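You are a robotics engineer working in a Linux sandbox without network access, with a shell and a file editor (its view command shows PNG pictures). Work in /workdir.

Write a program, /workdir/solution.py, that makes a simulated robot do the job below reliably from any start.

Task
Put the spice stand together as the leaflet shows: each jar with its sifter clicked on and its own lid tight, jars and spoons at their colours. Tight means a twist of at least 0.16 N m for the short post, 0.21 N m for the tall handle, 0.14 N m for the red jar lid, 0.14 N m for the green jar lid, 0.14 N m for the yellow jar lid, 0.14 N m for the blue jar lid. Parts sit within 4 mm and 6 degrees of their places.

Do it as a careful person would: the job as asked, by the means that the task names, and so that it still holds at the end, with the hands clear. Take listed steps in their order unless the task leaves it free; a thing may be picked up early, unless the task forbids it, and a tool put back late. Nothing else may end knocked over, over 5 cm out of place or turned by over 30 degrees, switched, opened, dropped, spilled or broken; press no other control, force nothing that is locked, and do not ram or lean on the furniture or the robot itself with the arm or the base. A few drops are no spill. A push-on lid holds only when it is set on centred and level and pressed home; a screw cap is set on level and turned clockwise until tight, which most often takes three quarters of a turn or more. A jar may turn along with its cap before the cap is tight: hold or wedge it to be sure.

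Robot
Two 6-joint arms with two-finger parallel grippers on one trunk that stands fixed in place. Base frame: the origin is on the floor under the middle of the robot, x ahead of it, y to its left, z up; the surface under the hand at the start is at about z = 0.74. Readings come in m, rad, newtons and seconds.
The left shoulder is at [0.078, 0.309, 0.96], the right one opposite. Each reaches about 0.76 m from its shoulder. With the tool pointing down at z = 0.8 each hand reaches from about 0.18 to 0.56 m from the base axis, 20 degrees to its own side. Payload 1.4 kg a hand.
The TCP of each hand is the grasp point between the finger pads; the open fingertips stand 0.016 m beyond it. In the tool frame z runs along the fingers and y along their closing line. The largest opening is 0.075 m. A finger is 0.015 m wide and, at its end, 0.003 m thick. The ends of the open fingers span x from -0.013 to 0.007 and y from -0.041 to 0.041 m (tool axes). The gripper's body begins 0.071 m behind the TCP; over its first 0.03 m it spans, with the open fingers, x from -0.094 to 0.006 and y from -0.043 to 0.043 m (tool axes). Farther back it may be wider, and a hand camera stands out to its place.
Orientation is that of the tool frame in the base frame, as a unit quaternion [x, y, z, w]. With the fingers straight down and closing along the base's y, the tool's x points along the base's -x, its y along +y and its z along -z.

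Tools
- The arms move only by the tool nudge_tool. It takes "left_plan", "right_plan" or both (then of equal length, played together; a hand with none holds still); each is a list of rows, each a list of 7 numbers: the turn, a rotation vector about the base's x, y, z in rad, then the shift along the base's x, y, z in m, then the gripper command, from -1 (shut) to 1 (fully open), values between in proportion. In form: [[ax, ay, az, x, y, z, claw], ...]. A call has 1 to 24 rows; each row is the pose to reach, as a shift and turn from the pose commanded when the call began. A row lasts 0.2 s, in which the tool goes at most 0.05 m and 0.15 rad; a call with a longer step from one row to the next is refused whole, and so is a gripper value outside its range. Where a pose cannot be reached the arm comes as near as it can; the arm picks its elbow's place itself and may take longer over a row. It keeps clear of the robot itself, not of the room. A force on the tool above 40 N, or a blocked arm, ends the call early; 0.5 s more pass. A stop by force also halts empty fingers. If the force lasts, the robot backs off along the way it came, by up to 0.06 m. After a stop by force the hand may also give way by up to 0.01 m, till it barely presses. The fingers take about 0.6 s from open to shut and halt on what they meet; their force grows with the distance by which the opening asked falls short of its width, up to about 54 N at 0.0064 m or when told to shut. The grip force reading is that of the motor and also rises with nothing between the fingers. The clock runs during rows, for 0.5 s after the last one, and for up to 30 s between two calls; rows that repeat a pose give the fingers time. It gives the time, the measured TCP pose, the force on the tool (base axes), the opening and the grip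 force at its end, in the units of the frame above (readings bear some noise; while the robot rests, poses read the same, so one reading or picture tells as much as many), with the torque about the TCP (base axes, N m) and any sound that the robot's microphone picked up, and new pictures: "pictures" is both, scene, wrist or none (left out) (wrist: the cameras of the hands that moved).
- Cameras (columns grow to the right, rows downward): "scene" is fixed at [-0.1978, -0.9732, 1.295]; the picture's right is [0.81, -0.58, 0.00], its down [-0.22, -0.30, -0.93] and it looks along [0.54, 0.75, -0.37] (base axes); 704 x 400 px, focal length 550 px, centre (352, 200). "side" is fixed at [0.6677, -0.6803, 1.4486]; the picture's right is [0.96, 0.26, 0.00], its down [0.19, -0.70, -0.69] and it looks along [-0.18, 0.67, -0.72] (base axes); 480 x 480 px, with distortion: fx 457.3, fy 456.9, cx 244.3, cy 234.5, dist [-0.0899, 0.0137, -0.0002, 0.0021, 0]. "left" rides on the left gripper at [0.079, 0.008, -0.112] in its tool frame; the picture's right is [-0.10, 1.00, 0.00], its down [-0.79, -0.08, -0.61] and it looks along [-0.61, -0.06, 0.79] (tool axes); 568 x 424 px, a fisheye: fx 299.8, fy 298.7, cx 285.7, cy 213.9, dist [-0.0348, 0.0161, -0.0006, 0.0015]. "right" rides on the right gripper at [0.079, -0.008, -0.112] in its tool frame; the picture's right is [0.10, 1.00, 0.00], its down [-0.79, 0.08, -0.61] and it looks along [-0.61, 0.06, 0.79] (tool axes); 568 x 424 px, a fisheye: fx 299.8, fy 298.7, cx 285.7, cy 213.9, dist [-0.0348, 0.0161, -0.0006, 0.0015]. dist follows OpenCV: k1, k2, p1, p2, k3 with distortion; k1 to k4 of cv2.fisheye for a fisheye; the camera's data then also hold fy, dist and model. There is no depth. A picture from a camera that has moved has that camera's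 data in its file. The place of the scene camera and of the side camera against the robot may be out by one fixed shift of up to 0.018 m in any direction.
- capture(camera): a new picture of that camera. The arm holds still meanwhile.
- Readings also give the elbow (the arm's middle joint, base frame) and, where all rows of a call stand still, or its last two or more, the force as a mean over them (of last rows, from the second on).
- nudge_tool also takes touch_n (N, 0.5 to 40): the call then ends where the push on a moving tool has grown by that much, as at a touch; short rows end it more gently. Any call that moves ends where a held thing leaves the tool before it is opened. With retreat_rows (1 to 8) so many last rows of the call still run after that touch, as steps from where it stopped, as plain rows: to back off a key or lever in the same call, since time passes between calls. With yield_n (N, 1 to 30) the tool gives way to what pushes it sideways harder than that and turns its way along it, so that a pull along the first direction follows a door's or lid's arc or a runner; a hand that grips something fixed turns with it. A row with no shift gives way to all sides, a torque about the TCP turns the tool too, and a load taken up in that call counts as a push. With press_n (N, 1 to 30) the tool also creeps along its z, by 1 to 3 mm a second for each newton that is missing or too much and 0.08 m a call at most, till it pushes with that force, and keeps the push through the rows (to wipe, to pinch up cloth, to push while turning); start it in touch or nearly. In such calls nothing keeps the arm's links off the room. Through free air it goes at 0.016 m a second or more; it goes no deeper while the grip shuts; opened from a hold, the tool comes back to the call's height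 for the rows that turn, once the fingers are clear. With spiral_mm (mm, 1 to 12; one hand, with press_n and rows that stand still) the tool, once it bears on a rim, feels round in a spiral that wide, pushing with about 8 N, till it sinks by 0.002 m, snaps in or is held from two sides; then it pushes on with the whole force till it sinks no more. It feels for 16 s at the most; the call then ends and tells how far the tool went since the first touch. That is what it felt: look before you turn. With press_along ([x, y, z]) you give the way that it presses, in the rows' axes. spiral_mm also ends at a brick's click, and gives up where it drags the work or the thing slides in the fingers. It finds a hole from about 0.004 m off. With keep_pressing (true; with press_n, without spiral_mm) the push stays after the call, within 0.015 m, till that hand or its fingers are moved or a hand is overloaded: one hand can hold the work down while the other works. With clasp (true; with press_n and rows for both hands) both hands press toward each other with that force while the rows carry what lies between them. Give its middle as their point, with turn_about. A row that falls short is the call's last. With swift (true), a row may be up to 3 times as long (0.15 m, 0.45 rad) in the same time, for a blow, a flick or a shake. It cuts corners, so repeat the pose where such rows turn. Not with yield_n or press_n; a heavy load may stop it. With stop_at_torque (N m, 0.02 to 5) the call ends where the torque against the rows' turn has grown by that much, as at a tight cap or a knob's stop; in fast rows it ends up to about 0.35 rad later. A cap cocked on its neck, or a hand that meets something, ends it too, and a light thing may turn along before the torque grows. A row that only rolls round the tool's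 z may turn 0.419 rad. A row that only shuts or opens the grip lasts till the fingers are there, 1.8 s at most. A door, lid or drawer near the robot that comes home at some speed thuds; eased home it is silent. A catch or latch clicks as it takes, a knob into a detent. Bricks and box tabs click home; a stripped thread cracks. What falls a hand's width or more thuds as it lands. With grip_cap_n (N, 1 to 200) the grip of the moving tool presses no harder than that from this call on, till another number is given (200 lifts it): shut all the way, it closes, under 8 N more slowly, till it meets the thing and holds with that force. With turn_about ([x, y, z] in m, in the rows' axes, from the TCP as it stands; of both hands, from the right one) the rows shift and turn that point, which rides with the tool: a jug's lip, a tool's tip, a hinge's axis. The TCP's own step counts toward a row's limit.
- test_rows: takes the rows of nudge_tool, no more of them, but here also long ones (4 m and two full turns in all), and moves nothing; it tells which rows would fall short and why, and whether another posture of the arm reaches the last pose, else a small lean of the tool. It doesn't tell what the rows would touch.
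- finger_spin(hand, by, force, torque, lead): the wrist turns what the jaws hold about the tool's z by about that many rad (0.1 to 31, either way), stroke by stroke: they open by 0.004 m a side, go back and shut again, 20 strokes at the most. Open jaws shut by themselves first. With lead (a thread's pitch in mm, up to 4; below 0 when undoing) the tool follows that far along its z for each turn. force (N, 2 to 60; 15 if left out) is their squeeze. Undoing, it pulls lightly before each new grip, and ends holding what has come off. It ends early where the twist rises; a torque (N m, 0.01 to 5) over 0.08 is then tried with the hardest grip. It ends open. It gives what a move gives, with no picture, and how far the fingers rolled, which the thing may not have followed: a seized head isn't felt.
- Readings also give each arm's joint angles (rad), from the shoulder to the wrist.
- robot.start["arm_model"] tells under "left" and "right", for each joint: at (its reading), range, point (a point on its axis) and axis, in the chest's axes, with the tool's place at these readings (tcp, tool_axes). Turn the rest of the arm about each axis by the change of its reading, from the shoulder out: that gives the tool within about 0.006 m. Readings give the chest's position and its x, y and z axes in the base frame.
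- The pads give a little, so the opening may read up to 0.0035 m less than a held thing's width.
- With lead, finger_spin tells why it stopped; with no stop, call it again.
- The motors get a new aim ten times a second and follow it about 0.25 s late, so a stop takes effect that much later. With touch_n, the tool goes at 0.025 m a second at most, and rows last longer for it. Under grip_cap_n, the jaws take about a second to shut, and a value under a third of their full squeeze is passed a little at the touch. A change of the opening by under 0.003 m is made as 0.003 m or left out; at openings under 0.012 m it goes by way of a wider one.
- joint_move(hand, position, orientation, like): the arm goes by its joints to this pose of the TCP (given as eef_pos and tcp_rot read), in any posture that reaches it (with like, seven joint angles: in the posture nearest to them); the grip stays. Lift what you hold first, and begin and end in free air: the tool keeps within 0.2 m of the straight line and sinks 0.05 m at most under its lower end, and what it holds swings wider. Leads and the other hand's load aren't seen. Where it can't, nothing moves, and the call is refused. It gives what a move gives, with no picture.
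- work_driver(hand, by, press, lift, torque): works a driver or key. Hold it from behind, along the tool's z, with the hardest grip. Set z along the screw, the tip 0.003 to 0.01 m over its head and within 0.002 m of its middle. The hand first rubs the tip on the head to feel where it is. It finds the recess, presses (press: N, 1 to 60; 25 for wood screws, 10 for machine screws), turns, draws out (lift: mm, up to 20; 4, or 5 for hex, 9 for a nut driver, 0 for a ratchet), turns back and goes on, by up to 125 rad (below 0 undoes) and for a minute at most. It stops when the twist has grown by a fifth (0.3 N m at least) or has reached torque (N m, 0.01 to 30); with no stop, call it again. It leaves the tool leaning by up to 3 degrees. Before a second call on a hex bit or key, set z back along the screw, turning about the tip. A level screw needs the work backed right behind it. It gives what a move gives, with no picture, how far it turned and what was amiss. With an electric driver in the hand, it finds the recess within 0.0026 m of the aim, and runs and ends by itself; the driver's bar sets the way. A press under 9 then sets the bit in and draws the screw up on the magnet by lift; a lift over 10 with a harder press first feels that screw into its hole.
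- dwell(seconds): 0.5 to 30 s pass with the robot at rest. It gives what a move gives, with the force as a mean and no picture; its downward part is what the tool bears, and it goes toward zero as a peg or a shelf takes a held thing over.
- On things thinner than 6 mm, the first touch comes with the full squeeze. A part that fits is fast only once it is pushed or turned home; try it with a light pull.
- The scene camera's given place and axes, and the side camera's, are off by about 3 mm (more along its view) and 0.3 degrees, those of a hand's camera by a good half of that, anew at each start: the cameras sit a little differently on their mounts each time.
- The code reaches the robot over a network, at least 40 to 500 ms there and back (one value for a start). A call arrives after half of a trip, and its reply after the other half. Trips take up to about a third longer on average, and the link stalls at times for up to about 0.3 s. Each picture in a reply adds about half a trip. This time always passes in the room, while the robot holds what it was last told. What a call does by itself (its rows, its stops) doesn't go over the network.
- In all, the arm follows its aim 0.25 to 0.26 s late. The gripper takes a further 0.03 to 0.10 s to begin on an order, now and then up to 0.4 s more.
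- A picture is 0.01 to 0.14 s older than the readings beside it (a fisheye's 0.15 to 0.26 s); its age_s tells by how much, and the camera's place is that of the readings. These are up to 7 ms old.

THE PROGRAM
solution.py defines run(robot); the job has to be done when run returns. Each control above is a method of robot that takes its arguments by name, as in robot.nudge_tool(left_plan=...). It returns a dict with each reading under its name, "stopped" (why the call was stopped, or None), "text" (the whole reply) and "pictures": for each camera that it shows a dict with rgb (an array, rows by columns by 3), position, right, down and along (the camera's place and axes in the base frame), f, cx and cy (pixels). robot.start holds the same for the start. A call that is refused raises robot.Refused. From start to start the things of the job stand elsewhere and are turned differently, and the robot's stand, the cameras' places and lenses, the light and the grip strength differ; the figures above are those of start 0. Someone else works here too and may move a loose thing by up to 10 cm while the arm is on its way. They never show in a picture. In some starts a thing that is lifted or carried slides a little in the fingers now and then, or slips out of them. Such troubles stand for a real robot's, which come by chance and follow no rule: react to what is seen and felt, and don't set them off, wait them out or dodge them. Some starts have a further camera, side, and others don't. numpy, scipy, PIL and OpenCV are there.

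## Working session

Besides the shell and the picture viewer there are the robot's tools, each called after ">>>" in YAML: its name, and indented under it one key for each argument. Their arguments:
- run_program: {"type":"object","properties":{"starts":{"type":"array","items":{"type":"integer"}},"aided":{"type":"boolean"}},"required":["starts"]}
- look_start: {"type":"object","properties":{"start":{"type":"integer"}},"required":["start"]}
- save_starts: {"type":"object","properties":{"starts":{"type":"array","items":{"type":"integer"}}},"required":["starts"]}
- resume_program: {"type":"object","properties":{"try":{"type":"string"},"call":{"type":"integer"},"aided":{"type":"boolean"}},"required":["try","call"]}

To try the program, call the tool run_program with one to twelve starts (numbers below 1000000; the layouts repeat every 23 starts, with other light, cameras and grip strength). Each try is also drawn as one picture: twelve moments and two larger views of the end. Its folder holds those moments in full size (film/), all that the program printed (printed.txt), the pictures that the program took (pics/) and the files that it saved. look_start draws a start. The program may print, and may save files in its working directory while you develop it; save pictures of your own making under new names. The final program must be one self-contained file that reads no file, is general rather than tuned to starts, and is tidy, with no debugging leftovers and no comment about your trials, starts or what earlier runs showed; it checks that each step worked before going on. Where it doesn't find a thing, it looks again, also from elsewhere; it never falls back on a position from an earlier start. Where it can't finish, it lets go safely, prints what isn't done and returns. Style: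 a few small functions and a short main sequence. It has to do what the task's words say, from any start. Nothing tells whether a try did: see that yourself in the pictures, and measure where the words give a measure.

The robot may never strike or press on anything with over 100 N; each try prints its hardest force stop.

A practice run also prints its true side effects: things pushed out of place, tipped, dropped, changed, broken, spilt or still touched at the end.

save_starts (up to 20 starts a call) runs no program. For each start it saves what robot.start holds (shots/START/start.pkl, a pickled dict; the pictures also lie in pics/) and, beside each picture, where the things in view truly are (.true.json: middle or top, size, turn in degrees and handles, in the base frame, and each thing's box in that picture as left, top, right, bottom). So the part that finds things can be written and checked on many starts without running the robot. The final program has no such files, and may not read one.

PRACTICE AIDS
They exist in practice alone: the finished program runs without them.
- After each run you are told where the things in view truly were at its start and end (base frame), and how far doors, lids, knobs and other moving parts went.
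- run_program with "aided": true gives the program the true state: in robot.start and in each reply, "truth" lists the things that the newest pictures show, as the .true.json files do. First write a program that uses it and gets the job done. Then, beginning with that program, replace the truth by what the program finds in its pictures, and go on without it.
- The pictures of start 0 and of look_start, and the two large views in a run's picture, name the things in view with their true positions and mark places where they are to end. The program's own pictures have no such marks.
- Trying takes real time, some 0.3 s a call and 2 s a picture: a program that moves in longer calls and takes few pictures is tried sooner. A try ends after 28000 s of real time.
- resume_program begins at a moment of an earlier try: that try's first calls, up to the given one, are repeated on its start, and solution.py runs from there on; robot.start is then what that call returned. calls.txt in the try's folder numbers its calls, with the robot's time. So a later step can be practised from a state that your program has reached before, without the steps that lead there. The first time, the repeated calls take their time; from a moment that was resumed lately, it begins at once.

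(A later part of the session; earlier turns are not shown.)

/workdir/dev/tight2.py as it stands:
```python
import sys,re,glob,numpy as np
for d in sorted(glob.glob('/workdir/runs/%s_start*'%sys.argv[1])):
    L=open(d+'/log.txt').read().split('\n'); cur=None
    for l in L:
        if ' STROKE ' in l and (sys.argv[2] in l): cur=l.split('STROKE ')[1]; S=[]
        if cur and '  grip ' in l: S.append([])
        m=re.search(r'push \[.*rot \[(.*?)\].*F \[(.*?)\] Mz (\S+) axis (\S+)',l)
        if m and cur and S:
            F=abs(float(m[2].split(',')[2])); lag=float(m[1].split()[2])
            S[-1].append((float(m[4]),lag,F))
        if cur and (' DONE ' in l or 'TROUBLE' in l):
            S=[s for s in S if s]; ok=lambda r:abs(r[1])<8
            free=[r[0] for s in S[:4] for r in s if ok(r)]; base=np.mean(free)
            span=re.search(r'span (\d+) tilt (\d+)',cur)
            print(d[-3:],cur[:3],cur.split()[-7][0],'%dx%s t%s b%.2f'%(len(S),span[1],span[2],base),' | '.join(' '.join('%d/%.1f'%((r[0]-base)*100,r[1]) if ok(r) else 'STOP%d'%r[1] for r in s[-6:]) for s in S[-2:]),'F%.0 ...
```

>>> run_program:
  starts: [115,118,120,121,124,126,129,131,132,134,135,137]

```text
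start 115: the program ran to its end; ended at 2644 s after 1334 calls; force stops 0; side effects: none; picture: runs/049_start115/film.png
truly, at the start (base frame, m): spice stand base middle [0.499, -0.066, 0.754], turned -89.0 degrees; holder plate middle [0.664, 0.133, 0.763], turned -87.0 degrees; paprika spice jar middle [0.364, -0.202, 0.785], turned 170.0 degrees; red measuring spoon middle [0.369, 0.142, 0.746], turned -170.0 degrees; sage spice jar middle [0.476, -0.197, 0.785], turned -96.0 degrees; green measuring spoon middle [0.432, 0.171, 0.746], turned -176.0 degrees; mustard spice jar middle [0.598, -0.253, 0.785], turned -66.0 degrees; yellow measuring spoon middle [0.493, 0.155, 0.745], turned 179.0 degrees; allspice spice jar middle [0.63, -0.095, 0.785], turned -21.0 degrees; blue measuring spoon middle [0.54, 0.166, 0.745], turned 168.0 degrees; short post middle [0.728, -0.205, 0.753], turned -90.0 degrees; tall handle middle [0.718, -0.025, 0.753], turned 13.0 degrees; white sifter middle [0.372, 0.044, 0.744], turned -84.0 degrees; red jar lid middle [0.588, -0.339, 0.75], turned -97.0 degrees; white sifter middle [0.45, 0.058, 0.744], turned 82.0 degrees; green jar lid middle [0.696, -0.314, 0.75], turned -90.0 degrees
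truly, at the end (base frame, m): spice stand base middle [0.452, -0.074, 0.754], turned -89.0 degrees; holder plate middle [0.453, -0.075, 0.807], turned -129.0 degrees; paprika spice jar middle [0.457, -0.125, 0.801], turned 151.0 degrees; red measuring spoon middle [0.41, -0.122, 0.812], turned 5.0 degrees; sage spice jar middle [0.501, -0.069, 0.801], turned -78.0 degrees; green measuring spoon middle [0.505, -0.114, 0.809], turned -10.0 degrees; mustard spice jar middle [0.448, -0.026, 0.801], turned -101.0 degrees; yellow measuring spoon middle [0.496, -0.023, 0.806], turned -147.0 degrees; allspice spice jar middle [0.402, -0.079, 0.801], turned -73.0 degrees; blue measuring spoon middle [0.401, -0.032, 0.804], turned -175.0 degrees; short post middle [0.452, -0.074, 0.786], turned 114.0 degrees; tall handle middle [0.452, -0.074, 0.853], turned 165.0 degrees; white sifter middle [0.402, -0.079, 0.845], turned -76.0 degrees; red jar lid middle [0.457, -0.125, 0.842], turned 170.0 degrees; white sifter middle [0.501, -0.069, 0.845], turned 70.0 degrees; green jar lid middle [0.501, -0.069, 0.842], turned 64.0 degrees
[1334 2644s] END real 3745 cpu 141 pics 466 moves 3067 MB 268

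start 118: the program ran to its end; ended at 3381 s after 1564 calls; force stops 0; side effects: none; picture: runs/049_start118/film.png
truly, at the start (base frame, m): spice stand base middle [0.458, -0.016, 0.754], turned 177.0 degrees; holder plate middle [0.68, 0.173, 0.763], turned -93.0 degrees; paprika spice jar middle [0.394, -0.178, 0.785], turned -97.0 degrees; red measuring spoon middle [0.374, 0.198, 0.746], turned 175.0 degrees; sage spice jar middle [0.54, -0.203, 0.785], turned -83.0 degrees; green measuring spoon middle [0.437, 0.21, 0.746], turned 180.0 degrees; mustard spice jar middle [0.609, -0.112, 0.785], turned -9.0 degrees; yellow measuring spoon middle [0.486, 0.19, 0.745], turned 171.0 degrees; allspice spice jar middle [0.71, -0.112, 0.785], turned -97.0 degrees; blue measuring spoon middle [0.547, 0.22, 0.745], turned -172.0 degrees; short post middle [0.64, -0.015, 0.753], turned -180.0 degrees; tall handle middle [0.682, 0.042, 0.753], turned -98.0 degrees; white sifter middle [0.38, 0.105, 0.744], turned 90.0 degrees; red jar lid middle [0.595, -0.275, 0.75], turned 17.0 degrees; white sifter middle [0.444, 0.105, 0.744], turned 90.0 degrees; green jar lid middle [0.73, -0.252, 0.75], turned -89.0 degrees
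truly, at the end (base frame, m): spice stand base middle [0.414, -0.037, 0.754], turned -179.0 degrees; holder plate middle [0.414, -0.037, 0.807], turned -136.0 degrees; paprika spice jar middle [0.412, -0.087, 0.801], turned -123.0 degrees; red measuring spoon middle [0.367, -0.079, 0.812], turned -15.0 degrees; sage spice jar middle [0.463, -0.038, 0.801], turned -138.0 degrees; green measuring spoon middle [0.462, -0.082, 0.809], turned -33.0 degrees; mustard spice jar middle [0.414, 0.014, 0.801], turned -100.0 degrees; yellow measuring spoon middle [0.461, 0.009, 0.806], turned 175.0 degrees; allspice spice jar middle [0.363, -0.035, 0.801], turned -95.0 degrees; blue measuring spoon middle [0.367, 0.011, 0.804], turned 163.0 degrees; short post middle [0.414, -0.037, 0.786], turned -52.0 degrees; tall handle middle [0.414, -0.037, 0.853], turned -34.0 degrees; white sifter middle [0.363, -0.035, 0.845], turned 55.0 degrees; red jar lid middle [0.412, -0.087, 0.842], turned -129.0 degrees; white sifter middle [0.412, -0.087, 0.845], turned -48.0 degrees; green jar lid middle [0.463, -0.038, 0.842], turned 49.0 degrees
[643 1465s] TROUBLE the sifter is not where it was
[1564 3380s] END real 4723 cpu 141 pics 585 moves 3923 MB 248

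start 120: the program ran to its end; ended at 4724 s after 2306 calls; force stops 0; side effects: none; picture: runs/049_start120/film.png
truly, at the start (base frame, m): spice stand base middle [0.451, -0.004, 0.754], turned -42.0 degrees; holder plate middle [0.414, 0.244, 0.763], turned -45.0 degrees; paprika spice jar middle [0.385, -0.132, 0.785], turned 7.0 degrees; red measuring spoon middle [0.233, 0.015, 0.746], turned -147.0 degrees; sage spice jar middle [0.496, -0.14, 0.785], turned -49.0 degrees; green measuring spoon middle [0.231, 0.104, 0.746], turned -135.0 degrees; mustard spice jar middle [0.556, -0.089, 0.785], turned -20.0 degrees; yellow measuring spoon middle [0.265, 0.147, 0.745], turned -130.0 degrees; allspice spice jar middle [0.637, -0.003, 0.785], turned -143.0 degrees; blue measuring spoon middle [0.317, 0.171, 0.745], turned -135.0 degrees; short post middle [0.576, 0.144, 0.753], turned -50.0 degrees; tall handle middle [0.436, -0.207, 0.753], turned 171.0 degrees; white sifter middle [0.292, -0.074, 0.744], turned 105.0 degrees; red jar lid middle [0.647, -0.147, 0.75], turned 137.0 degrees; white sifter middle [0.31, 0.035, 0.744], turned 135.0 degrees; green jar lid middle [0.683, -0.058, 0.75], turned 107.0 degrees
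truly, at the end (base frame, m): spice stand base middle [0.415, 0.025, 0.754], turned -40.0 degrees; holder plate middle [0.414, 0.025, 0.807], turned -40.0 degrees; paprika spice jar middle [0.463, 0.03, 0.801], turned 30.0 degrees; red measuring spoon middle [0.465, -0.014, 0.812], turned 5.0 degrees; sage spice jar middle [0.41, 0.076, 0.801], turned -101.0 degrees; green measuring spoon middle [0.457, 0.074, 0.809], turned -180.0 degrees; mustard spice jar middle [0.363, 0.02, 0.801], turned -26.0 degrees; yellow measuring spoon middle [0.363, 0.067, 0.806], turned -150.0 degrees; allspice spice jar middle [0.418, -0.025, 0.801], turned -144.0 degrees; blue measuring spoon middle [0.371, -0.027, 0.804], turned 20.0 degrees; short post middle [0.415, 0.025, 0.786], turned 141.0 degrees; tall handle middle [0.415, 0.025, 0.853], turned 176.0 degrees; white sifter middle [0.418, -0.025, 0.845], turned 140.0 degrees; red jar lid middle [0.463, 0.03, 0.842], turned -48.0 degrees; white sifter middle [0.363, 0.02, 0.845], turned 22.0 degrees; green jar lid middle [0.41, 0.076, 0.842], turned -20.0 degrees
[1718 3498s] TROUBLE no hand can bring the blue spoon to its place
[1720 3500s] TROUBLE no hand can bring the blue spoon to its place
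[1769 3599s] TROUBLE the fingers missed the blue spoon
[2006 4087s] TROUBLE the blue spoon or its place is not in sight
[2043 4163s] TROUBLE the blue spoon or its place is not in sight
[2079 4237s] TROUBLE the blue spoon or its place is not in sight
[2153 4392s] TROUBLE the blue spoon or its place is not in sight
[2190 4471s] TROUBLE the blue spoon or its place is not in sight
[2228 4554s] TROUBLE the blue spoon or its place is not in sight
[2301 4714s] TROUBLE the blue spoon or its place is not in sight
[2301 4714s] GAVE UP blue spoon
[2306 4724s] END real 6157 cpu 242 pics 971 moves 4867 MB 283

start 121: the program ran to its end; ended at 3931 s after 1797 calls; force stops 0; side effects: none; picture: runs/049_start121/film.png
truly, at the start (base frame, m): spice stand base middle [0.486, -0.017, 0.754], turned -92.0 degrees; holder plate middle [0.69, 0.156, 0.763], turned -91.0 degrees; paprika spice jar middle [0.398, -0.204, 0.785], turned 97.0 degrees; red measuring spoon middle [0.377, 0.192, 0.746], turned -172.0 degrees; sage spice jar middle [0.466, -0.167, 0.785], turned -101.0 degrees; green measuring spoon middle [0.437, 0.21, 0.746], turned 180.0 degrees; mustard spice jar middle [0.544, -0.171, 0.785], turned -61.0 degrees; yellow measuring spoon middle [0.493, 0.22, 0.745], turned 178.0 degrees; allspice spice jar middle [0.717, -0.217, 0.785], turned -170.0 degrees; blue measuring spoon middle [0.57, 0.217, 0.745], turned -178.0 degrees; short post middle [0.622, -0.054, 0.753], turned 39.0 degrees; tall handle middle [0.725, -0.121, 0.753], turned -89.0 degrees; white sifter middle [0.355, -0.002, 0.744], turned -116.0 degrees; red jar lid middle [0.541, -0.271, 0.75], turned 141.0 degrees; white sifter middle [0.446, 0.109, 0.744], turned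 91.0 degrees; green jar lid middle [0.626, -0.285, 0.75], turned -74.0 degrees
truly, at the end (base frame, m): spice stand base middle [0.427, 0.017, 0.754], turned -100.0 degrees; holder plate middle [0.428, 0.016, 0.807], turned -118.0 degrees; paprika spice jar middle [0.442, -0.03, 0.801], turned -135.0 degrees; red measuring spoon middle [0.399, -0.039, 0.812], turned -31.0 degrees; sage spice jar middle [0.475, 0.032, 0.801], turned -74.0 degrees; green measuring spoon middle [0.486, -0.013, 0.809], turned 5.0 degrees; mustard spice jar middle [0.414, 0.065, 0.801], turned -135.0 degrees; yellow measuring spoon middle [0.46, 0.075, 0.806], turned -140.0 degrees; allspice spice jar middle [0.379, 0.003, 0.801], turned 98.0 degrees; blue measuring spoon middle [0.369, 0.049, 0.804], turned 167.0 degrees; short post middle [0.427, 0.017, 0.786], turned -113.0 degrees; tall handle middle [0.427, 0.017, 0.853], turned 94.0 degrees; white sifter middle [0.442, -0.03, 0.845], turned 155.0 degrees; red jar lid middle [0.442, -0.03, 0.842], turned 104.0 degrees; white sifter middle [0.414, 0.065, 0.845], turned -113.0 degrees; green jar lid middle [0.475, 0.032, 0.842], turned 103.0 degrees
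[393 940s] TROUBLE the handle does not enter its seat
[669 1579s] TROUBLE the left arm was stopped
[1797 3931s] END real 5321 cpu 178 pics 727 moves 4347 MB 270

start 124: the program ran to its end; ended at 3097 s after 1523 calls; force stops 0; side effects: none; picture: runs/049_start124/film.png
truly, at the start (base frame, m): spice stand base middle [0.472, -0.079, 0.754], turned 87.0 degrees; holder plate middle [0.615, 0.13, 0.763], turned -90.0 degrees; paprika spice jar middle [0.321, -0.254, 0.785], turned -111.0 degrees; red measuring spoon middle [0.33, 0.157, 0.746], turned -180.0 degrees; sage spice jar middle [0.319, -0.179, 0.785], turned -107.0 degrees; green measuring spoon middle [0.389, 0.151, 0.746], turned -172.0 degrees; mustard spice jar middle [0.42, -0.241, 0.785], turned -57.0 degrees; yellow measuring spoon middle [0.438, 0.163, 0.745], turned 180.0 degrees; allspice spice jar middle [0.643, -0.191, 0.785], turned -51.0 degrees; blue measuring spoon middle [0.483, 0.139, 0.745], turned -176.0 degrees; short post middle [0.627, -0.086, 0.753], turned 45.0 degrees; tall handle middle [0.668, -0.283, 0.753], turned -73.0 degrees; white sifter middle [0.34, -0.032, 0.744], turned -11.0 degrees; red jar lid middle [0.502, -0.284, 0.75], turned 102.0 degrees; white sifter middle [0.326, 0.059, 0.744], turned 102.0 degrees; green jar lid middle [0.577, -0.288, 0.75], turned 149.0 degrees
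truly, at the end (base frame, m): spice stand base middle [0.467, -0.077, 0.754], turned 80.0 degrees; holder plate middle [0.467, -0.076, 0.807], turned -133.0 degrees; paprika spice jar middle [0.469, -0.127, 0.801], turned 106.0 degrees; red measuring spoon middle [0.426, -0.127, 0.812], turned -105.0 degrees; sage spice jar middle [0.516, -0.074, 0.801], turned -71.0 degrees; green measuring spoon middle [0.517, -0.12, 0.809], turned -15.0 degrees; mustard spice jar middle [0.467, -0.026, 0.801], turned -25.0 degrees; yellow measuring spoon middle [0.513, -0.028, 0.806], turned -168.0 degrees; allspice spice jar middle [0.417, -0.078, 0.801], turned -62.0 degrees; blue measuring spoon middle [0.418, -0.031, 0.804], turned 167.0 degrees; short post middle [0.467, -0.077, 0.786], turned 40.0 degrees; tall handle middle [0.467, -0.077, 0.853], turned 145.0 degrees; white sifter middle [0.417, -0.078, 0.845], turned -137.0 degrees; red jar lid middle [0.469, -0.127, 0.842], turned -13.0 degrees; white sifter middle [0.467, -0.026, 0.845], turned 125.0 degrees; green jar lid middle [0.516, -0.074, 0.842], turned -88.0 degrees
[362 798s] TROUBLE the right arm was stopped
[1523 3097s] END real 4298 cpu 160 pics 555 moves 3492 MB 261

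start 126: the program ran to its end; ended at 4145 s after 1901 calls; force stops 0; side effects: none; picture: runs/049_start126/film.png
truly, at the start (base frame, m): spice stand base middle [0.507, 0.089, 0.754], turned -47.0 degrees; holder plate middle [0.374, 0.247, 0.761], turned -52.0 degrees; paprika spice jar middle [0.438, -0.104, 0.785], turned 74.0 degrees; red measuring spoon middle [0.203, 0.087, 0.746], turned -134.0 degrees; sage spice jar middle [0.534, -0.073, 0.785], turned -54.0 degrees; green measuring spoon middle [0.272, 0.188, 0.746], turned -129.0 degrees; mustard spice jar middle [0.594, -0.022, 0.785], turned -40.0 degrees; yellow measuring spoon middle [0.302, 0.23, 0.745], turned -129.0 degrees; allspice spice jar middle [0.681, -0.008, 0.785], turned -56.0 degrees; blue measuring spoon middle [0.33, 0.268, 0.745], turned -129.0 degrees; short post middle [0.646, 0.113, 0.753], turned -42.0 degrees; tall handle middle [0.402, -0.006, 0.753], turned -86.0 degrees; white sifter middle [0.298, 0.003, 0.744], turned 130.0 degrees; red jar lid middle [0.641, -0.074, 0.75], turned 133.0 degrees; white sifter middle [0.333, 0.092, 0.744], turned 134.0 degrees; green jar lid middle [0.738, 0.072, 0.75], turned -157.0 degrees
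truly, at the end (base frame, m): spice stand base middle [0.432, 0.073, 0.754], turned -72.0 degrees; holder plate middle [0.432, 0.072, 0.807], turned -138.0 degrees; paprika spice jar middle [0.429, 0.024, 0.801], turned 90.0 degrees; red measuring spoon middle [0.382, 0.032, 0.812], turned 6.0 degrees; sage spice jar middle [0.48, 0.071, 0.801], turned -63.0 degrees; green measuring spoon middle [0.476, 0.025, 0.809], turned 9.0 degrees; mustard spice jar middle [0.435, 0.122, 0.801], turned -70.0 degrees; yellow measuring spoon middle [0.481, 0.116, 0.806], turned -140.0 degrees; allspice spice jar middle [0.382, 0.076, 0.801], turned -63.0 degrees; blue measuring spoon middle [0.386, 0.122, 0.804], turned -162.0 degrees; short post middle [0.432, 0.073, 0.786], turned -151.0 degrees; tall handle middle [0.432, 0.073, 0.853], turned -27.0 degrees; white sifter middle [0.48, 0.071, 0.845], turned 149.0 degrees; red jar lid middle [0.429, 0.024, 0.842], turned -85.0 degrees; white sifter middle [0.435, 0.122, 0.845], turned 19.0 degrees; green jar lid middle [0.48, 0.071, 0.842], turned -24.0 degrees
[245 626s] TROUBLE something has been moved
[402 1028s] TROUBLE something has been moved
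[1901 4145s] END real 5379 cpu 224 pics 784 moves 4302 MB 252

start 129: the program ran to its end; ended at 3619 s after 1702 calls; force stops 0; side effects: none; picture: runs/049_start129/film.png
truly, at the start (base frame, m): spice stand base middle [0.515, -0.036, 0.754], turned -90.0 degrees; holder plate middle [0.697, 0.151, 0.763], turned -88.0 degrees; paprika spice jar middle [0.384, -0.194, 0.785], turned 5.0 degrees; red measuring spoon middle [0.359, 0.22, 0.746], turned -179.0 degrees; sage spice jar middle [0.38, -0.115, 0.785], turned -95.0 degrees; green measuring spoon middle [0.429, 0.218, 0.746], turned 175.0 degrees; mustard spice jar middle [0.502, -0.178, 0.785], turned 102.0 degrees; yellow measuring spoon middle [0.48, 0.205, 0.745], turned 178.0 degrees; allspice spice jar middle [0.619, -0.185, 0.785], turned -157.0 degrees; blue measuring spoon middle [0.57, 0.198, 0.745], turned -174.0 degrees; short post middle [0.742, -0.083, 0.753], turned -166.0 degrees; tall handle middle [0.375, 0.021, 0.753], turned 170.0 degrees; white sifter middle [0.368, 0.113, 0.744], turned 22.0 degrees; red jar lid middle [0.66, -0.297, 0.75], turned 3.0 degrees; white sifter middle [0.438, 0.106, 0.744], turned 107.0 degrees; green jar lid middle [0.709, -0.224, 0.75], turned 63.0 degrees
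truly, at the end (base frame, m): spice stand base middle [0.42, -0.024, 0.754], turned -95.0 degrees; holder plate middle [0.42, -0.023, 0.807], turned -62.0 degrees; paprika spice jar middle [0.467, -0.039, 0.801], turned 118.0 degrees; red measuring spoon middle [0.452, -0.077, 0.812], turned -7.0 degrees; sage spice jar middle [0.434, 0.025, 0.801], turned -97.0 degrees; green measuring spoon middle [0.479, 0.006, 0.809], turned -178.0 degrees; mustard spice jar middle [0.371, -0.007, 0.801], turned 72.0 degrees; yellow measuring spoon middle [0.388, 0.035, 0.806], turned -170.0 degrees; allspice spice jar middle [0.404, -0.072, 0.801], turned -125.0 degrees; blue measuring spoon middle [0.36, -0.054, 0.804], turned -121.0 degrees; short post middle [0.42, -0.024, 0.786], turned 100.0 degrees; tall handle middle [0.42, -0.024, 0.853], turned 27.0 degrees; white sifter middle [0.467, -0.039, 0.845], turned -40.0 degrees; red jar lid middle [0.467, -0.039, 0.842], turned 125.0 degrees; white sifter middle [0.371, -0.007, 0.845], turned 28.0 degrees; green jar lid middle [0.434, 0.025, 0.842], turned -57.0 degrees
[114 298s] TROUBLE the base is not where it was
[471 1097s] TROUBLE the handle does not enter its seat
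[1702 3618s] END real 4870 cpu 189 pics 637 moves 3967 MB 281

start 131: the program ran to its end; ended at 2739 s after 1477 calls; force stops 0; side effects: none; picture: runs/049_start131/film.png
truly, at the start (base frame, m): spice stand base middle [0.352, 0.017, 0.754], turned -90.0 degrees; holder plate middle [0.466, 0.215, 0.763], turned -89.0 degrees; paprika spice jar middle [0.253, -0.139, 0.785], turned 15.0 degrees; red measuring spoon middle [0.227, 0.267, 0.746], turned 170.0 degrees; sage spice jar middle [0.318, -0.128, 0.785], turned -90.0 degrees; green measuring spoon middle [0.291, 0.25, 0.746], turned 176.0 degrees; mustard spice jar middle [0.458, -0.144, 0.785], turned -90.0 degrees; yellow measuring spoon middle [0.343, 0.27, 0.745], turned 178.0 degrees; allspice spice jar middle [0.583, -0.21, 0.785], turned 127.0 degrees; blue measuring spoon middle [0.419, 0.249, 0.745], turned -172.0 degrees; short post middle [0.498, 0.001, 0.753], turned -161.0 degrees; tall handle middle [0.547, -0.107, 0.753], turned -95.0 degrees; white sifter middle [0.225, 0.037, 0.744], turned 134.0 degrees; red jar lid middle [0.385, -0.177, 0.75], turned 104.0 degrees; white sifter middle [0.279, 0.139, 0.744], turned 164.0 degrees; green jar lid middle [0.461, -0.225, 0.75], turned 99.0 degrees
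truly, at the end (base frame, m): spice stand base middle [0.352, 0.018, 0.754], turned -91.0 degrees; holder plate middle [0.351, 0.018, 0.807], turned -143.0 degrees; paprika spice jar middle [0.345, -0.031, 0.801], turned -95.0 degrees; red measuring spoon middle [0.297, -0.018, 0.812], turned 10.0 degrees; sage spice jar middle [0.401, 0.012, 0.801], turned -138.0 degrees; green measuring spoon middle [0.392, -0.032, 0.809], turned 6.0 degrees; mustard spice jar middle [0.358, 0.066, 0.801], turned -44.0 degrees; yellow measuring spoon middle [0.405, 0.058, 0.806], turned -169.0 degrees; allspice spice jar middle [0.301, 0.025, 0.801], turned 115.0 degrees; blue measuring spoon middle [0.311, 0.072, 0.804], turned -167.0 degrees; short post middle [0.352, 0.018, 0.786], turned 63.0 degrees; tall handle middle [0.352, 0.018, 0.853], turned -117.0 degrees; white sifter middle [0.345, -0.031, 0.845], turned 91.0 degrees; red jar lid middle [0.345, -0.031, 0.842], turned -141.0 degrees; white sifter middle [0.301, 0.025, 0.845], turned -44.0 degrees; green jar lid middle [0.401, 0.012, 0.842], turned -130.0 degrees
[98 240s] TROUBLE the right arm was stopped
[661 1292s] TROUBLE the sifter is not where it was
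[1477 2739s] END real 3931 cpu 167 pics 517 moves 3175 MB 254

start 132: the program ran to its end; ended at 3261 s after 1491 calls; force stops 0; side effects: none; picture: runs/049_start132/film.png
truly, at the start (base frame, m): spice stand base middle [0.386, -0.095, 0.754], turned -4.0 degrees; holder plate middle [0.605, 0.106, 0.763], turned -84.0 degrees; paprika spice jar middle [0.341, -0.229, 0.785], turned -17.0 degrees; red measuring spoon middle [0.323, 0.153, 0.746], turned -168.0 degrees; sage spice jar middle [0.439, -0.23, 0.785], turned -68.0 degrees; green measuring spoon middle [0.388, 0.157, 0.746], turned 178.0 degrees; mustard spice jar middle [0.519, -0.214, 0.785], turned -99.0 degrees; yellow measuring spoon middle [0.438, 0.158, 0.745], turned 178.0 degrees; allspice spice jar middle [0.644, -0.266, 0.785], turned -134.0 degrees; blue measuring spoon middle [0.48, 0.165, 0.745], turned 177.0 degrees; short post middle [0.598, -0.053, 0.753], turned -95.0 degrees; tall handle middle [0.634, -0.151, 0.753], turned 19.0 degrees; white sifter middle [0.319, 0.036, 0.744], turned 90.0 degrees; red jar lid middle [0.522, -0.282, 0.75], turned 90.0 degrees; white sifter middle [0.401, 0.062, 0.744], turned 89.0 degrees; green jar lid middle [0.567, -0.348, 0.75], turned 168.0 degrees
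truly, at the end (base frame, m): spice stand base middle [0.379, -0.093, 0.754], turned -33.0 degrees; holder plate middle [0.38, -0.092, 0.807], turned -145.0 degrees; paprika spice jar middle [0.37, -0.142, 0.801], turned -17.0 degrees; red measuring spoon middle [0.323, -0.127, 0.812], turned 24.0 degrees; sage spice jar middle [0.428, -0.1, 0.801], turned -134.0 degrees; green measuring spoon middle [0.42, -0.145, 0.809], turned -31.0 degrees; mustard spice jar middle [0.389, -0.043, 0.801], turned 162.0 degrees; yellow measuring spoon middle [0.434, -0.054, 0.806], turned -177.0 degrees; allspice spice jar middle [0.329, -0.083, 0.801], turned 180.0 degrees; blue measuring spoon middle [0.341, -0.037, 0.804], turned -175.0 degrees; short post middle [0.379, -0.093, 0.786], turned 91.0 degrees; tall handle middle [0.379, -0.093, 0.853], turned 6.0 degrees; white sifter middle [0.329, -0.083, 0.845], turned 35.0 degrees; red jar lid middle [0.37, -0.142, 0.842], turned 71.0 degrees; white sifter middle [0.37, -0.142, 0.845], turned 166.0 degrees; green jar lid middle [0.428, -0.1, 0.842], turned -79.0 degrees
[1491 3261s] END real 4581 cpu 139 pics 571 moves 3783 MB 254

start 134: the program ran to its end; ended at 3384 s after 1760 calls; force stops 0; side effects: none; picture: runs/049_start134/film.png
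truly, at the start (base frame, m): spice stand base middle [0.445, -0.014, 0.754], turned -45.0 degrees; holder plate middle [0.41, 0.237, 0.763], turned -50.0 degrees; paprika spice jar middle [0.443, -0.225, 0.785], turned -43.0 degrees; red measuring spoon middle [0.217, 0.022, 0.746], turned -147.0 degrees; sage spice jar middle [0.482, -0.167, 0.785], turned -63.0 degrees; green measuring spoon middle [0.246, 0.095, 0.746], turned -136.0 degrees; mustard spice jar middle [0.568, -0.104, 0.785], turned -32.0 degrees; yellow measuring spoon middle [0.265, 0.142, 0.745], turned -135.0 degrees; allspice spice jar middle [0.665, -0.063, 0.785], turned -59.0 degrees; blue measuring spoon middle [0.302, 0.176, 0.745], turned -141.0 degrees; short post middle [0.615, 0.003, 0.753], turned -5.0 degrees; tall handle middle [0.571, 0.123, 0.753], turned -40.0 degrees; white sifter middle [0.327, -0.068, 0.744], turned -131.0 degrees; red jar lid middle [0.658, -0.174, 0.75], turned 81.0 degrees; white sifter middle [0.319, 0.034, 0.744], turned 137.0 degrees; green jar lid middle [0.749, -0.029, 0.75], turned -24.0 degrees
truly, at the end (base frame, m): spice stand base middle [0.428, -0.043, 0.754], turned -46.0 degrees; holder plate middle [0.427, -0.043, 0.807], turned -132.0 degrees; paprika spice jar middle [0.429, -0.094, 0.801], turned -104.0 degrees; red measuring spoon middle [0.38, -0.089, 0.812], turned 32.0 degrees; sage spice jar middle [0.477, -0.042, 0.801], turned -89.0 degrees; green measuring spoon middle [0.476, -0.085, 0.809], turned 21.0 degrees; mustard spice jar middle [0.424, 0.008, 0.801], turned -25.0 degrees; yellow measuring spoon middle [0.472, 0.006, 0.806], turned -159.0 degrees; allspice spice jar middle [0.376, -0.045, 0.801], turned -68.0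 degrees; blue measuring spoon middle [0.377, 0.003, 0.804], turned -163.0 degrees; short post middle [0.428, -0.043, 0.786], turned -179.0 degrees; tall handle middle [0.428, -0.043, 0.853], turned 173.0 degrees; white sifter middle [0.429, -0.094, 0.845], turned -172.0 degrees; red jar lid middle [0.429, -0.094, 0.842], turned -77.0 degrees; white sifter middle [0.424, 0.008, 0.845], turned 140.0 degrees; green jar lid middle [0.477, -0.042, 0.842], turned -18.0 degrees
[1760 3384s] END real 4652 cpu 225 pics 628 moves 3710 MB 276

start 135: the program ran to its end; ended at 3405 s after 1581 calls; force stops 0; side effects: none; picture: runs/049_start135/film.png
truly, at the start (base frame, m): spice stand base middle [0.464, -0.031, 0.754], turned 88.0 degrees; holder plate middle [0.665, 0.18, 0.763], turned -90.0 degrees; paprika spice jar middle [0.389, -0.179, 0.785], turned -29.0 degrees; red measuring spoon middle [0.368, 0.218, 0.746], turned 171.0 degrees; sage spice jar middle [0.46, -0.192, 0.785], turned -88.0 degrees; green measuring spoon middle [0.44, 0.2, 0.746], turned -177.0 degrees; mustard spice jar middle [0.649, -0.087, 0.785], turned -4.0 degrees; yellow measuring spoon middle [0.493, 0.209, 0.745], turned 178.0 degrees; allspice spice jar middle [0.734, -0.185, 0.785], turned 14.0 degrees; blue measuring spoon middle [0.549, 0.213, 0.745], turned -171.0 degrees; short post middle [0.75, -0.017, 0.753], turned -19.0 degrees; tall handle middle [0.634, 0.019, 0.753], turned -96.0 degrees; white sifter middle [0.378, 0.095, 0.744], turned -8.0 degrees; red jar lid middle [0.613, -0.164, 0.75], turned 105.0 degrees; white sifter middle [0.446, 0.109, 0.744], turned 91.0 degrees; green jar lid middle [0.573, -0.299, 0.75], turned -73.0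 degrees
truly, at the end (base frame, m): spice stand base middle [0.427, -0.05, 0.754], turned 86.0 degrees; holder plate middle [0.428, -0.051, 0.807], turned -69.0 degrees; paprika spice jar middle [0.473, -0.072, 0.801], turned -57.0 degrees; red measuring spoon middle [0.453, -0.109, 0.812], turned -23.0 degrees; sage spice jar middle [0.448, -0.006, 0.801], turned -66.0 degrees; green measuring spoon middle [0.489, -0.029, 0.809], turned 144.0 degrees; mustard spice jar middle [0.383, -0.03, 0.801], turned 128.0 degrees; yellow measuring spoon middle [0.403, 0.011, 0.806], turned -177.0 degrees; allspice spice jar middle [0.406, -0.097, 0.801], turned -6.0 degrees; blue measuring spoon middle [0.365, -0.075, 0.804], turned -68.0 degrees; short post middle [0.427, -0.05, 0.786], turned -140.0 degrees; tall handle middle [0.427, -0.05, 0.853], turned 81.0 degrees; white sifter middle [0.406, -0.097, 0.845], turned 46.0 degrees; red jar lid middle [0.473, -0.072, 0.842], turned -147.0 degrees; white sifter middle [0.383, -0.03, 0.845], turned 76.0 degrees; green jar lid middle [0.448, -0.006, 0.842], turned 110.0 degrees
[226 556s] TROUBLE the fingers missed the post
[1581 3404s] END real 4655 cpu 190 pics 635 moves 3751 MB 245

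start 137: the program ran to its end; ended at 2705 s after 1421 calls; force stops 0; side effects: none; picture: runs/049_start137/film.png
truly, at the start (base frame, m): spice stand base middle [0.375, -0.095, 0.754], turned -93.0 degrees; holder plate middle [0.507, 0.104, 0.763], turned -90.0 degrees; paprika spice jar middle [0.212, -0.213, 0.785], turned -95.0 degrees; red measuring spoon middle [0.217, 0.148, 0.746], turned 176.0 degrees; sage spice jar middle [0.311, -0.237, 0.785], turned 127.0 degrees; green measuring spoon middle [0.274, 0.172, 0.746], turned 176.0 degrees; mustard spice jar middle [0.427, -0.233, 0.785], turned -91.0 degrees; yellow measuring spoon middle [0.338, 0.17, 0.745], turned 180.0 degrees; allspice spice jar middle [0.627, -0.26, 0.785], turned 142.0 degrees; blue measuring spoon middle [0.381, 0.137, 0.745], turned 177.0 degrees; short post middle [0.236, 0.044, 0.753], turned -91.0 degrees; tall handle middle [0.551, -0.352, 0.753], turned -21.0 degrees; white sifter middle [0.236, -0.101, 0.744], turned -105.0 degrees; red jar lid middle [0.511, -0.224, 0.75], turned 113.0 degrees; white sifter middle [0.297, 0.07, 0.744], turned 21.0 degrees; green jar lid middle [0.408, -0.321, 0.75], turned 84.0 degrees
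truly, at the end (base frame, m): spice stand base middle [0.374, -0.096, 0.754], turned -94.0 degrees; holder plate middle [0.374, -0.095, 0.807], turned -116.0 degrees; paprika spice jar middle [0.39, -0.144, 0.801], turned 173.0 degrees; red measuring spoon middle [0.344, -0.151, 0.812], turned 8.0 degrees; sage spice jar middle [0.421, -0.08, 0.801], turned 137.0 degrees; green measuring spoon middle [0.434, -0.123, 0.809], turned 7.0 degrees; mustard spice jar middle [0.359, -0.047, 0.801], turned -101.0 degrees; yellow measuring spoon middle [0.404, -0.037, 0.806], turned -151.0 degrees; allspice spice jar middle [0.326, -0.113, 0.801], turned 157.0 degrees; blue measuring spoon middle [0.314, -0.065, 0.804], turned -179.0 degrees; short post middle [0.374, -0.096, 0.786], turned 153.0 degrees; tall handle middle [0.374, -0.096, 0.853], turned 88.0 degrees; white sifter middle [0.326, -0.113, 0.845], turned 171.0 degrees; red jar lid middle [0.39, -0.144, 0.842], turned 173.0 degrees; white sifter middle [0.359, -0.047, 0.845], turned 34.0 degrees; green jar lid middle [0.421, -0.08, 0.842], turned -135.0 degrees
[1174 2250s] TROUBLE the right arm was stopped
[1421 2705s] END real 3953 cpu 141 pics 487 moves 3247 MB 274
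```

```bash
cd /workdir; for k in lid post handle; do echo == $k; python3 dev/tight2.py 049 $k; done 2>&1 | cut -c1-200 | head -120
```

```text
== lid
115 yel r 11x60 t10 b0.07 1/0.2 19/1.8 24/2.2 18/1.9 | 7/1.4 19/2.1 20/2.1 23/2.0 26/2.3 F22
115 blu r 7x90 t30 b0.07 3/0.2 0/0.9 -5/6.9 9/0.6 4/0.9 | 11/0.8 17/1.1 17/1.3 14/1.3 21/1.3 34/2.0 F25
115 red r 10x60 t0 b0.06 0/0.7 2/0.5 | 6/0.4 19/2.2 33/2.3 28/2.2 F23
115 gre r 10x60 t20 b0.08 2/0.5 4/0.2 0/0.2 | -3/0.2 31/2.0 27/1.8 34/2.1 F25
118 yel r 9x75 t10 b0.03 -1/0.3 21/1.9 16/1.5 27/2.0 | 23/2.1 27/2.0 26/1.9 28/2.1 F23
118 blu r 13x45 t10 b0.08 1/0.3 3/0.0 | -3/0.2 31/1.7 32/2.6 32/2.4 F26
118 red r 9x75 t30 b0.02 3/0.2 42/1.2 23/1.1 30/1.8 | 20/1.2 29/1.4 25/1.5 29/1.4 F24
118 gre r 9x75 t10 b0.03 1/0.3 32/1.8 14/1.2 31/2.3 | 19/1.4 25/1.6 31/2.6 30/2.3 F22
120 yel l 14x45 t0 b0.05 -4/-0.1 11/0.9 12/1.1 | 23/1.4 32/2.4 35/2.7 F25
120 blu l 8x75 t10 b0.07 0/0.3 1/-0.0 | 0/0.4 16/1.3 27/2.2 26/2.5 F22
120 red l 10x60 t20 b0.07 0/0.7 2/0.5 | 4/0.6 26/1.9 31/2.0 29/2.1 F22
120 gre l 8x75 t30 b0.01 -5/0.0 -5/0.0 -1/0.0 -1/0.0 -1/0.0 0/0.0 | 11/0.9 26/1.9 39/1.7 31/1.7 F26
121 yel l 9x75 t40 b0.09 5/-0.2 2/0.1 25/0.6 29/0.5 | 19/0.8 20/0.9 27/1.0 F22
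121 blu r 9x75 t30 b-0.01 11/0.6 29/2.5 21/2.0 32/2.2 | 27/1.3 27/1.6 35/1.7 F24
121 red l 11x60 t20 b0.10 -1/0.3 20/0.8 9/0.8 14/1.2 | 16/1.7 21/2.2 23/2.0 F21
121 gre l 14x45 t20 b0.08 -2/0.6 3/0.8 | 11/1.6 11/1.6 14/1.6 16/1.7 21/2.1 28/2.0 F25
124 yel l 8x75 t40 b0.05 1/0.1 0/0.6 | 5/0.4 28/1.2 26/1.3 34/1.1 F25
124 blu r 8x75 t30 b0.04 -8/-0.2 -9/-0.3 -11/-0.3 -11/-0.2 -12/-0.2 -6/-0.2 | 0/-0.4 24/1.1 32/1.3 31/1.4 F25
124 red r 10x60 t0 b0.08 0/0.1 0/0.1 | 1/0.0 27/2.2 37/1.9 28/2.1 F25
124 gre r 10x60 t20 b0.05 4/0.4 0/0.1 | 0/0.2 21/1.3 29/2.0 54/2.8 F26
126 yel l 11x60 t0 b0.10 -1/0.4 15/1.5 21/2.2 29/2.9 | 27/2.2 24/2.2 F22
126 blu l 7x90 t30 b0.07 6/-0.0 3/-0.1 10/1.3 11/1.5 18/1.6 | 20/1.6 20/1.6 23/2.0 24/1.8 F24
126 red l 7x90 t10 b0.04 -2/0.2 1/0.2 -1/0.2 -4/0.2 -3/0.1 0/0.1 | 1/0.2 25/2.0 27/2.0 32/2.7 F21
126 gre l 9x75 t10 b0.03 9/0.3 21/1.7 18/1.6 24/2.0 | 24/1.8 33/2.5 30/2.7 F22
129 yel l 11x60 t20 b0.09 0/1.0 14/1.3 14/1.7 22/1.7 | 24/1.7 31/2.1 F22
129 blu r 9x75 t30 b0.03 4/0.1 26/2.1 29/2.2 24/1.9 | 20/0.3 25/1.1 38/1.2 F24
129 red r 11x60 t10 b0.05 -1/0.4 33/1.9 26/2.3 25/2.0 | 23/1.6 21/2.0 30/2.4 F21
129 gre r 10x60 t20 b0.07 1/0.8 3/0.5 | -2/0.4 26/2.2 33/2.3 74/4.1 F22
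131 blu l 14x45 t30 b0.10 0/0.6 15/1.2 18/1.2 | 28/1.1 27/1.4 F22
131 gre l 9x75 t10 b0.06 3/0.1 20/2.0 18/1.8 21/1.7 | 17/1.3 22/1.7 10/1.1 25/1.8 27/1.9 F25
131 red l 7x90 t10 b0.02 0/-0.1 -5/-0.1 -2/0.2 2/0.1 0/0.1 0/0.1 | 8/0.5 31/1.9 31/2.2 33/2.4 F24
131 yel r 7x90 t10 b0.06 -4/0.1 STOP56 0/1.0 5/0.6 | 5/0.6 STOP43 16/2.5 20/2.5 35/3.0 29/2.6 F25
132 yel r 7x120 t0 b0.10 1/0.3 16/2.5 18/2.4 | 13/0.8 18/2.1 26/2.1 F26
132 blu r 11x45 t0 b0.10 4/0.3 0/0.0 3/0.5 | 2/0.5 25/1.4 66/4.4 77/4.6 F27
132 red r 10x60 t30 b0.12 -3/0.5 2/0.2 2/0.1 | 3/0.8 8/1.0 8/1.2 14/1.3 14/1.1 23/1.6 F24
132 gre r 7x90 t10 b0.00 7/0.0 -2/-0.5 | 5/0.4 31/2.1 31/2.5 32/2.4 F22
134 yel r 8x75 t10 b0.02 -6/0.1 -4/0.1 -5/0.1 -5/0.1 -2/0.1 -7/0.1 | 6/0.1 20/1.6 31/2.0 30/2.0 F23
134 blu r 11x60 t20 b0.07 -1/0.7 14/1.8 14/1.3 25/1.9 | 19/1.9 27/2.4 26/2.1 F22
134 red r 11x60 t0 b0.06 3/0.5 10/1.7 10/0.9 17/2.8 | 14/1.6 39/2.2 23/2.0 21/2.2 F23
134 gre r 9x75 t10 b0.06 2/0.4 18/1.6 13/1.5 25/2.1 | 30/2.2 14/1.8 13/1.6 23/2.0 27/2.4 F23
135 yel r 8x60 t0 b0.06 -2/0.7 -1/0.2 | 5/0.2 9/0.7 42/2.5 62/4.9 F22
135 blu r 7x90 t30 b0.03 3/-0.2 11/1.3 19/1.2 15/1.3 | 12/0.4 21/0.6 33/1.4 23/1.7 F24
135 gre r 7x90 t10 b0.01 5/0.5 3/0.6 2/0.4 | 4/0.6 37/2.7 35/2.6 30/2.3 51/3.2 F26
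135 red r 9x75 t10 b0.07 0/-0.0 26/1.6 32/2.0 22/1.9 | 28/2.4 21/1.5 13/1.3 20/1.8 F24
137 blu r 10x60 t30 b0.13 -11/0.1 -19/0.1 -16/0.1 -16/0.1 -17/0.1 -15/0.1 | 6/1.4 12/1.7 13/2.2 17/2.1 18/2.1 F24
137 gre r 5x120 t0 b0.07 1/0.9 -2/0.5 | 15/1.5 10/1.6 18/1.8 15/1.9 26/2.5 30/2.6 F25
137 red r 9x75 t0 b0.03 5/0.3 27/2.4 23/1.7 32/2.2 | 22/1.9 23/2.0 24/2.1 31/2.2 F24
137 yel r 6x105 t0 b0.05 0/0.8 -6/1.0 | -2/0.9 26/3.0 28/2.9 33/3.0 F20
== post
115 pos r 7x210 t0 b0.07 0/0.3 -1/0.4 -3/0.6 | 2/0.5 21/1.9 23/1.9 22/1.9 22/1.9 36/2.2 F2
118 pos r 8x195 t0 b0.06 4/-0.1 -3/0.3 1/0.5 | 31/2.1 23/2.0 19/1.5 16/1.3 15/1.1 24/1.4 F3
120 pos l 8x195 t0 b0.08 3/0.5 -1/0.6 0/0.6 | 5/0.3 STOP144 0/0.4 STOP33 31/3.3 46/3.6 F4
121 pos l 8x195 t15 b0.06 -2/-0.0 9/0.4 1/0.3 | 3/0.2 49/3.1 50/3.1 48/3.1 F1
124 pos r 9x180 t15 b0.06 3/0.8 -1/0.4 9/1.0 | 14/1.5 19/1.3 21/1.5 20/1.7 20/2.1 23/1.9 F0
126 pos l 8x195 t0 b0.07 -2/0.3 3/0.8 2/0.7 | 0/0.4 STOP44 35/2.9 38/3.4 F3
129 pos r 7x210 t0 b0.07 -2/0.6 -1/0.3 0/0.5 | -1/0.2 -2/0.6 23/1.9 22/1.9 26/2.5 34/2.2 F1
131 pos l 7x210 t0 b0.07 1/0.3 -3/0.4 1/0.2 | STOP146 0/0.4 1/0.5 20/1.9 37/2.1 45/2.5 F0
132 pos r 8x195 t0 b0.08 0/0.1 -4/0.3 0/-0.2 | 1/-0.4 STOP54 42/3.0 46/3.4 F6
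134 pos r 7x210 t0 b0.04 3/0.2 STOP117 4/0.1 STOP47 4/0.8 -1/0.5 | 4/0.1 0/0.6 31/2.2 44/2.8 45/3.1 F1
135 pos r 7x210 t0 b0.01 6/0.3 6/0.5 6/1.2 | 6/0.2 5/0.4 28/2.7 25/2.6 34/2.6 39/3.1 F3
137 pos r 8x195 t0 b0.08 -4/0.4 0/0.3 -3/0.2 | -1/0.4 STOP51 36/2.6 40/3.0 F0
== handle
115 han r 13x120 t15 b0.09 -3/-0.1 -1/0.2 | 0/0.5 42/3.2 40/3.5 43/3.2 F1
118 han r 12x135 t15 b-0.00 4/0.1 4/0.4 | 8/0.2 STOP106 27/1.9 35/2.2 39/2.5 45/2.5 F4
120 han l 12x135 t28 b0.04 5/0.3 1/0.1 | 6/0.5 34/2.7 39/2.4 43/2.3 F3
121 han l 13x120 t28 b0.07 1/0.7 1/0.3 | 2/0.7 STOP53 28/1.5 30/1.7 30/2.0 31/2.0 F2
124 han r 13x120 t28 b0.04 1/0.1 8/0.1 | 2/-0.2 56/3.4 54/3.5 74/3.4 F0
126 han l 12x135 t15 b-0.01 1/0.1 0/0.1 0/0.1 -2/0.1 0/0.1 0/0.1 | 14/0.8 48/3.5 42/2.8 36/2.5 58/3.8 F5
129 han r 13x120 t28 b0.10 -7/-0.2 -4/0.3 | 4/0.5 61/3.4 52/3.5 55/3.4 F2
131 han l 10x150 t15 b0.03 4/0.4 4/0.5 | 5/0.6 52/2.9 37/2.5 42/2.7 F3
132 han r 12x135 t15 b0.01 7/0.1 STOP24 5/0.5 8/0.7 | 10/0.6 73/5.4 50/3.7 48/4.0 F5
134 han r 13x120 t15 b0.07 -1/0.5 0/0.4 | -4/-0.1 48/3.3 45/3.3 51/3.0 F1
135 han r 13x120 t15 b0.07 1/0.2 0/0.2 | -2/0.4 91/5.6 59/3.9 54/3.7 F2
137 han r 7x225 t0 b0.06 0/0.4 -14/-0.2 -10/-0.1 -5/-0.1 -6/-0.1 -6/-0.1 | 0/0.5 STOP27 23/2.1 25/2.4 33/2.8 26/2.9 F3
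```

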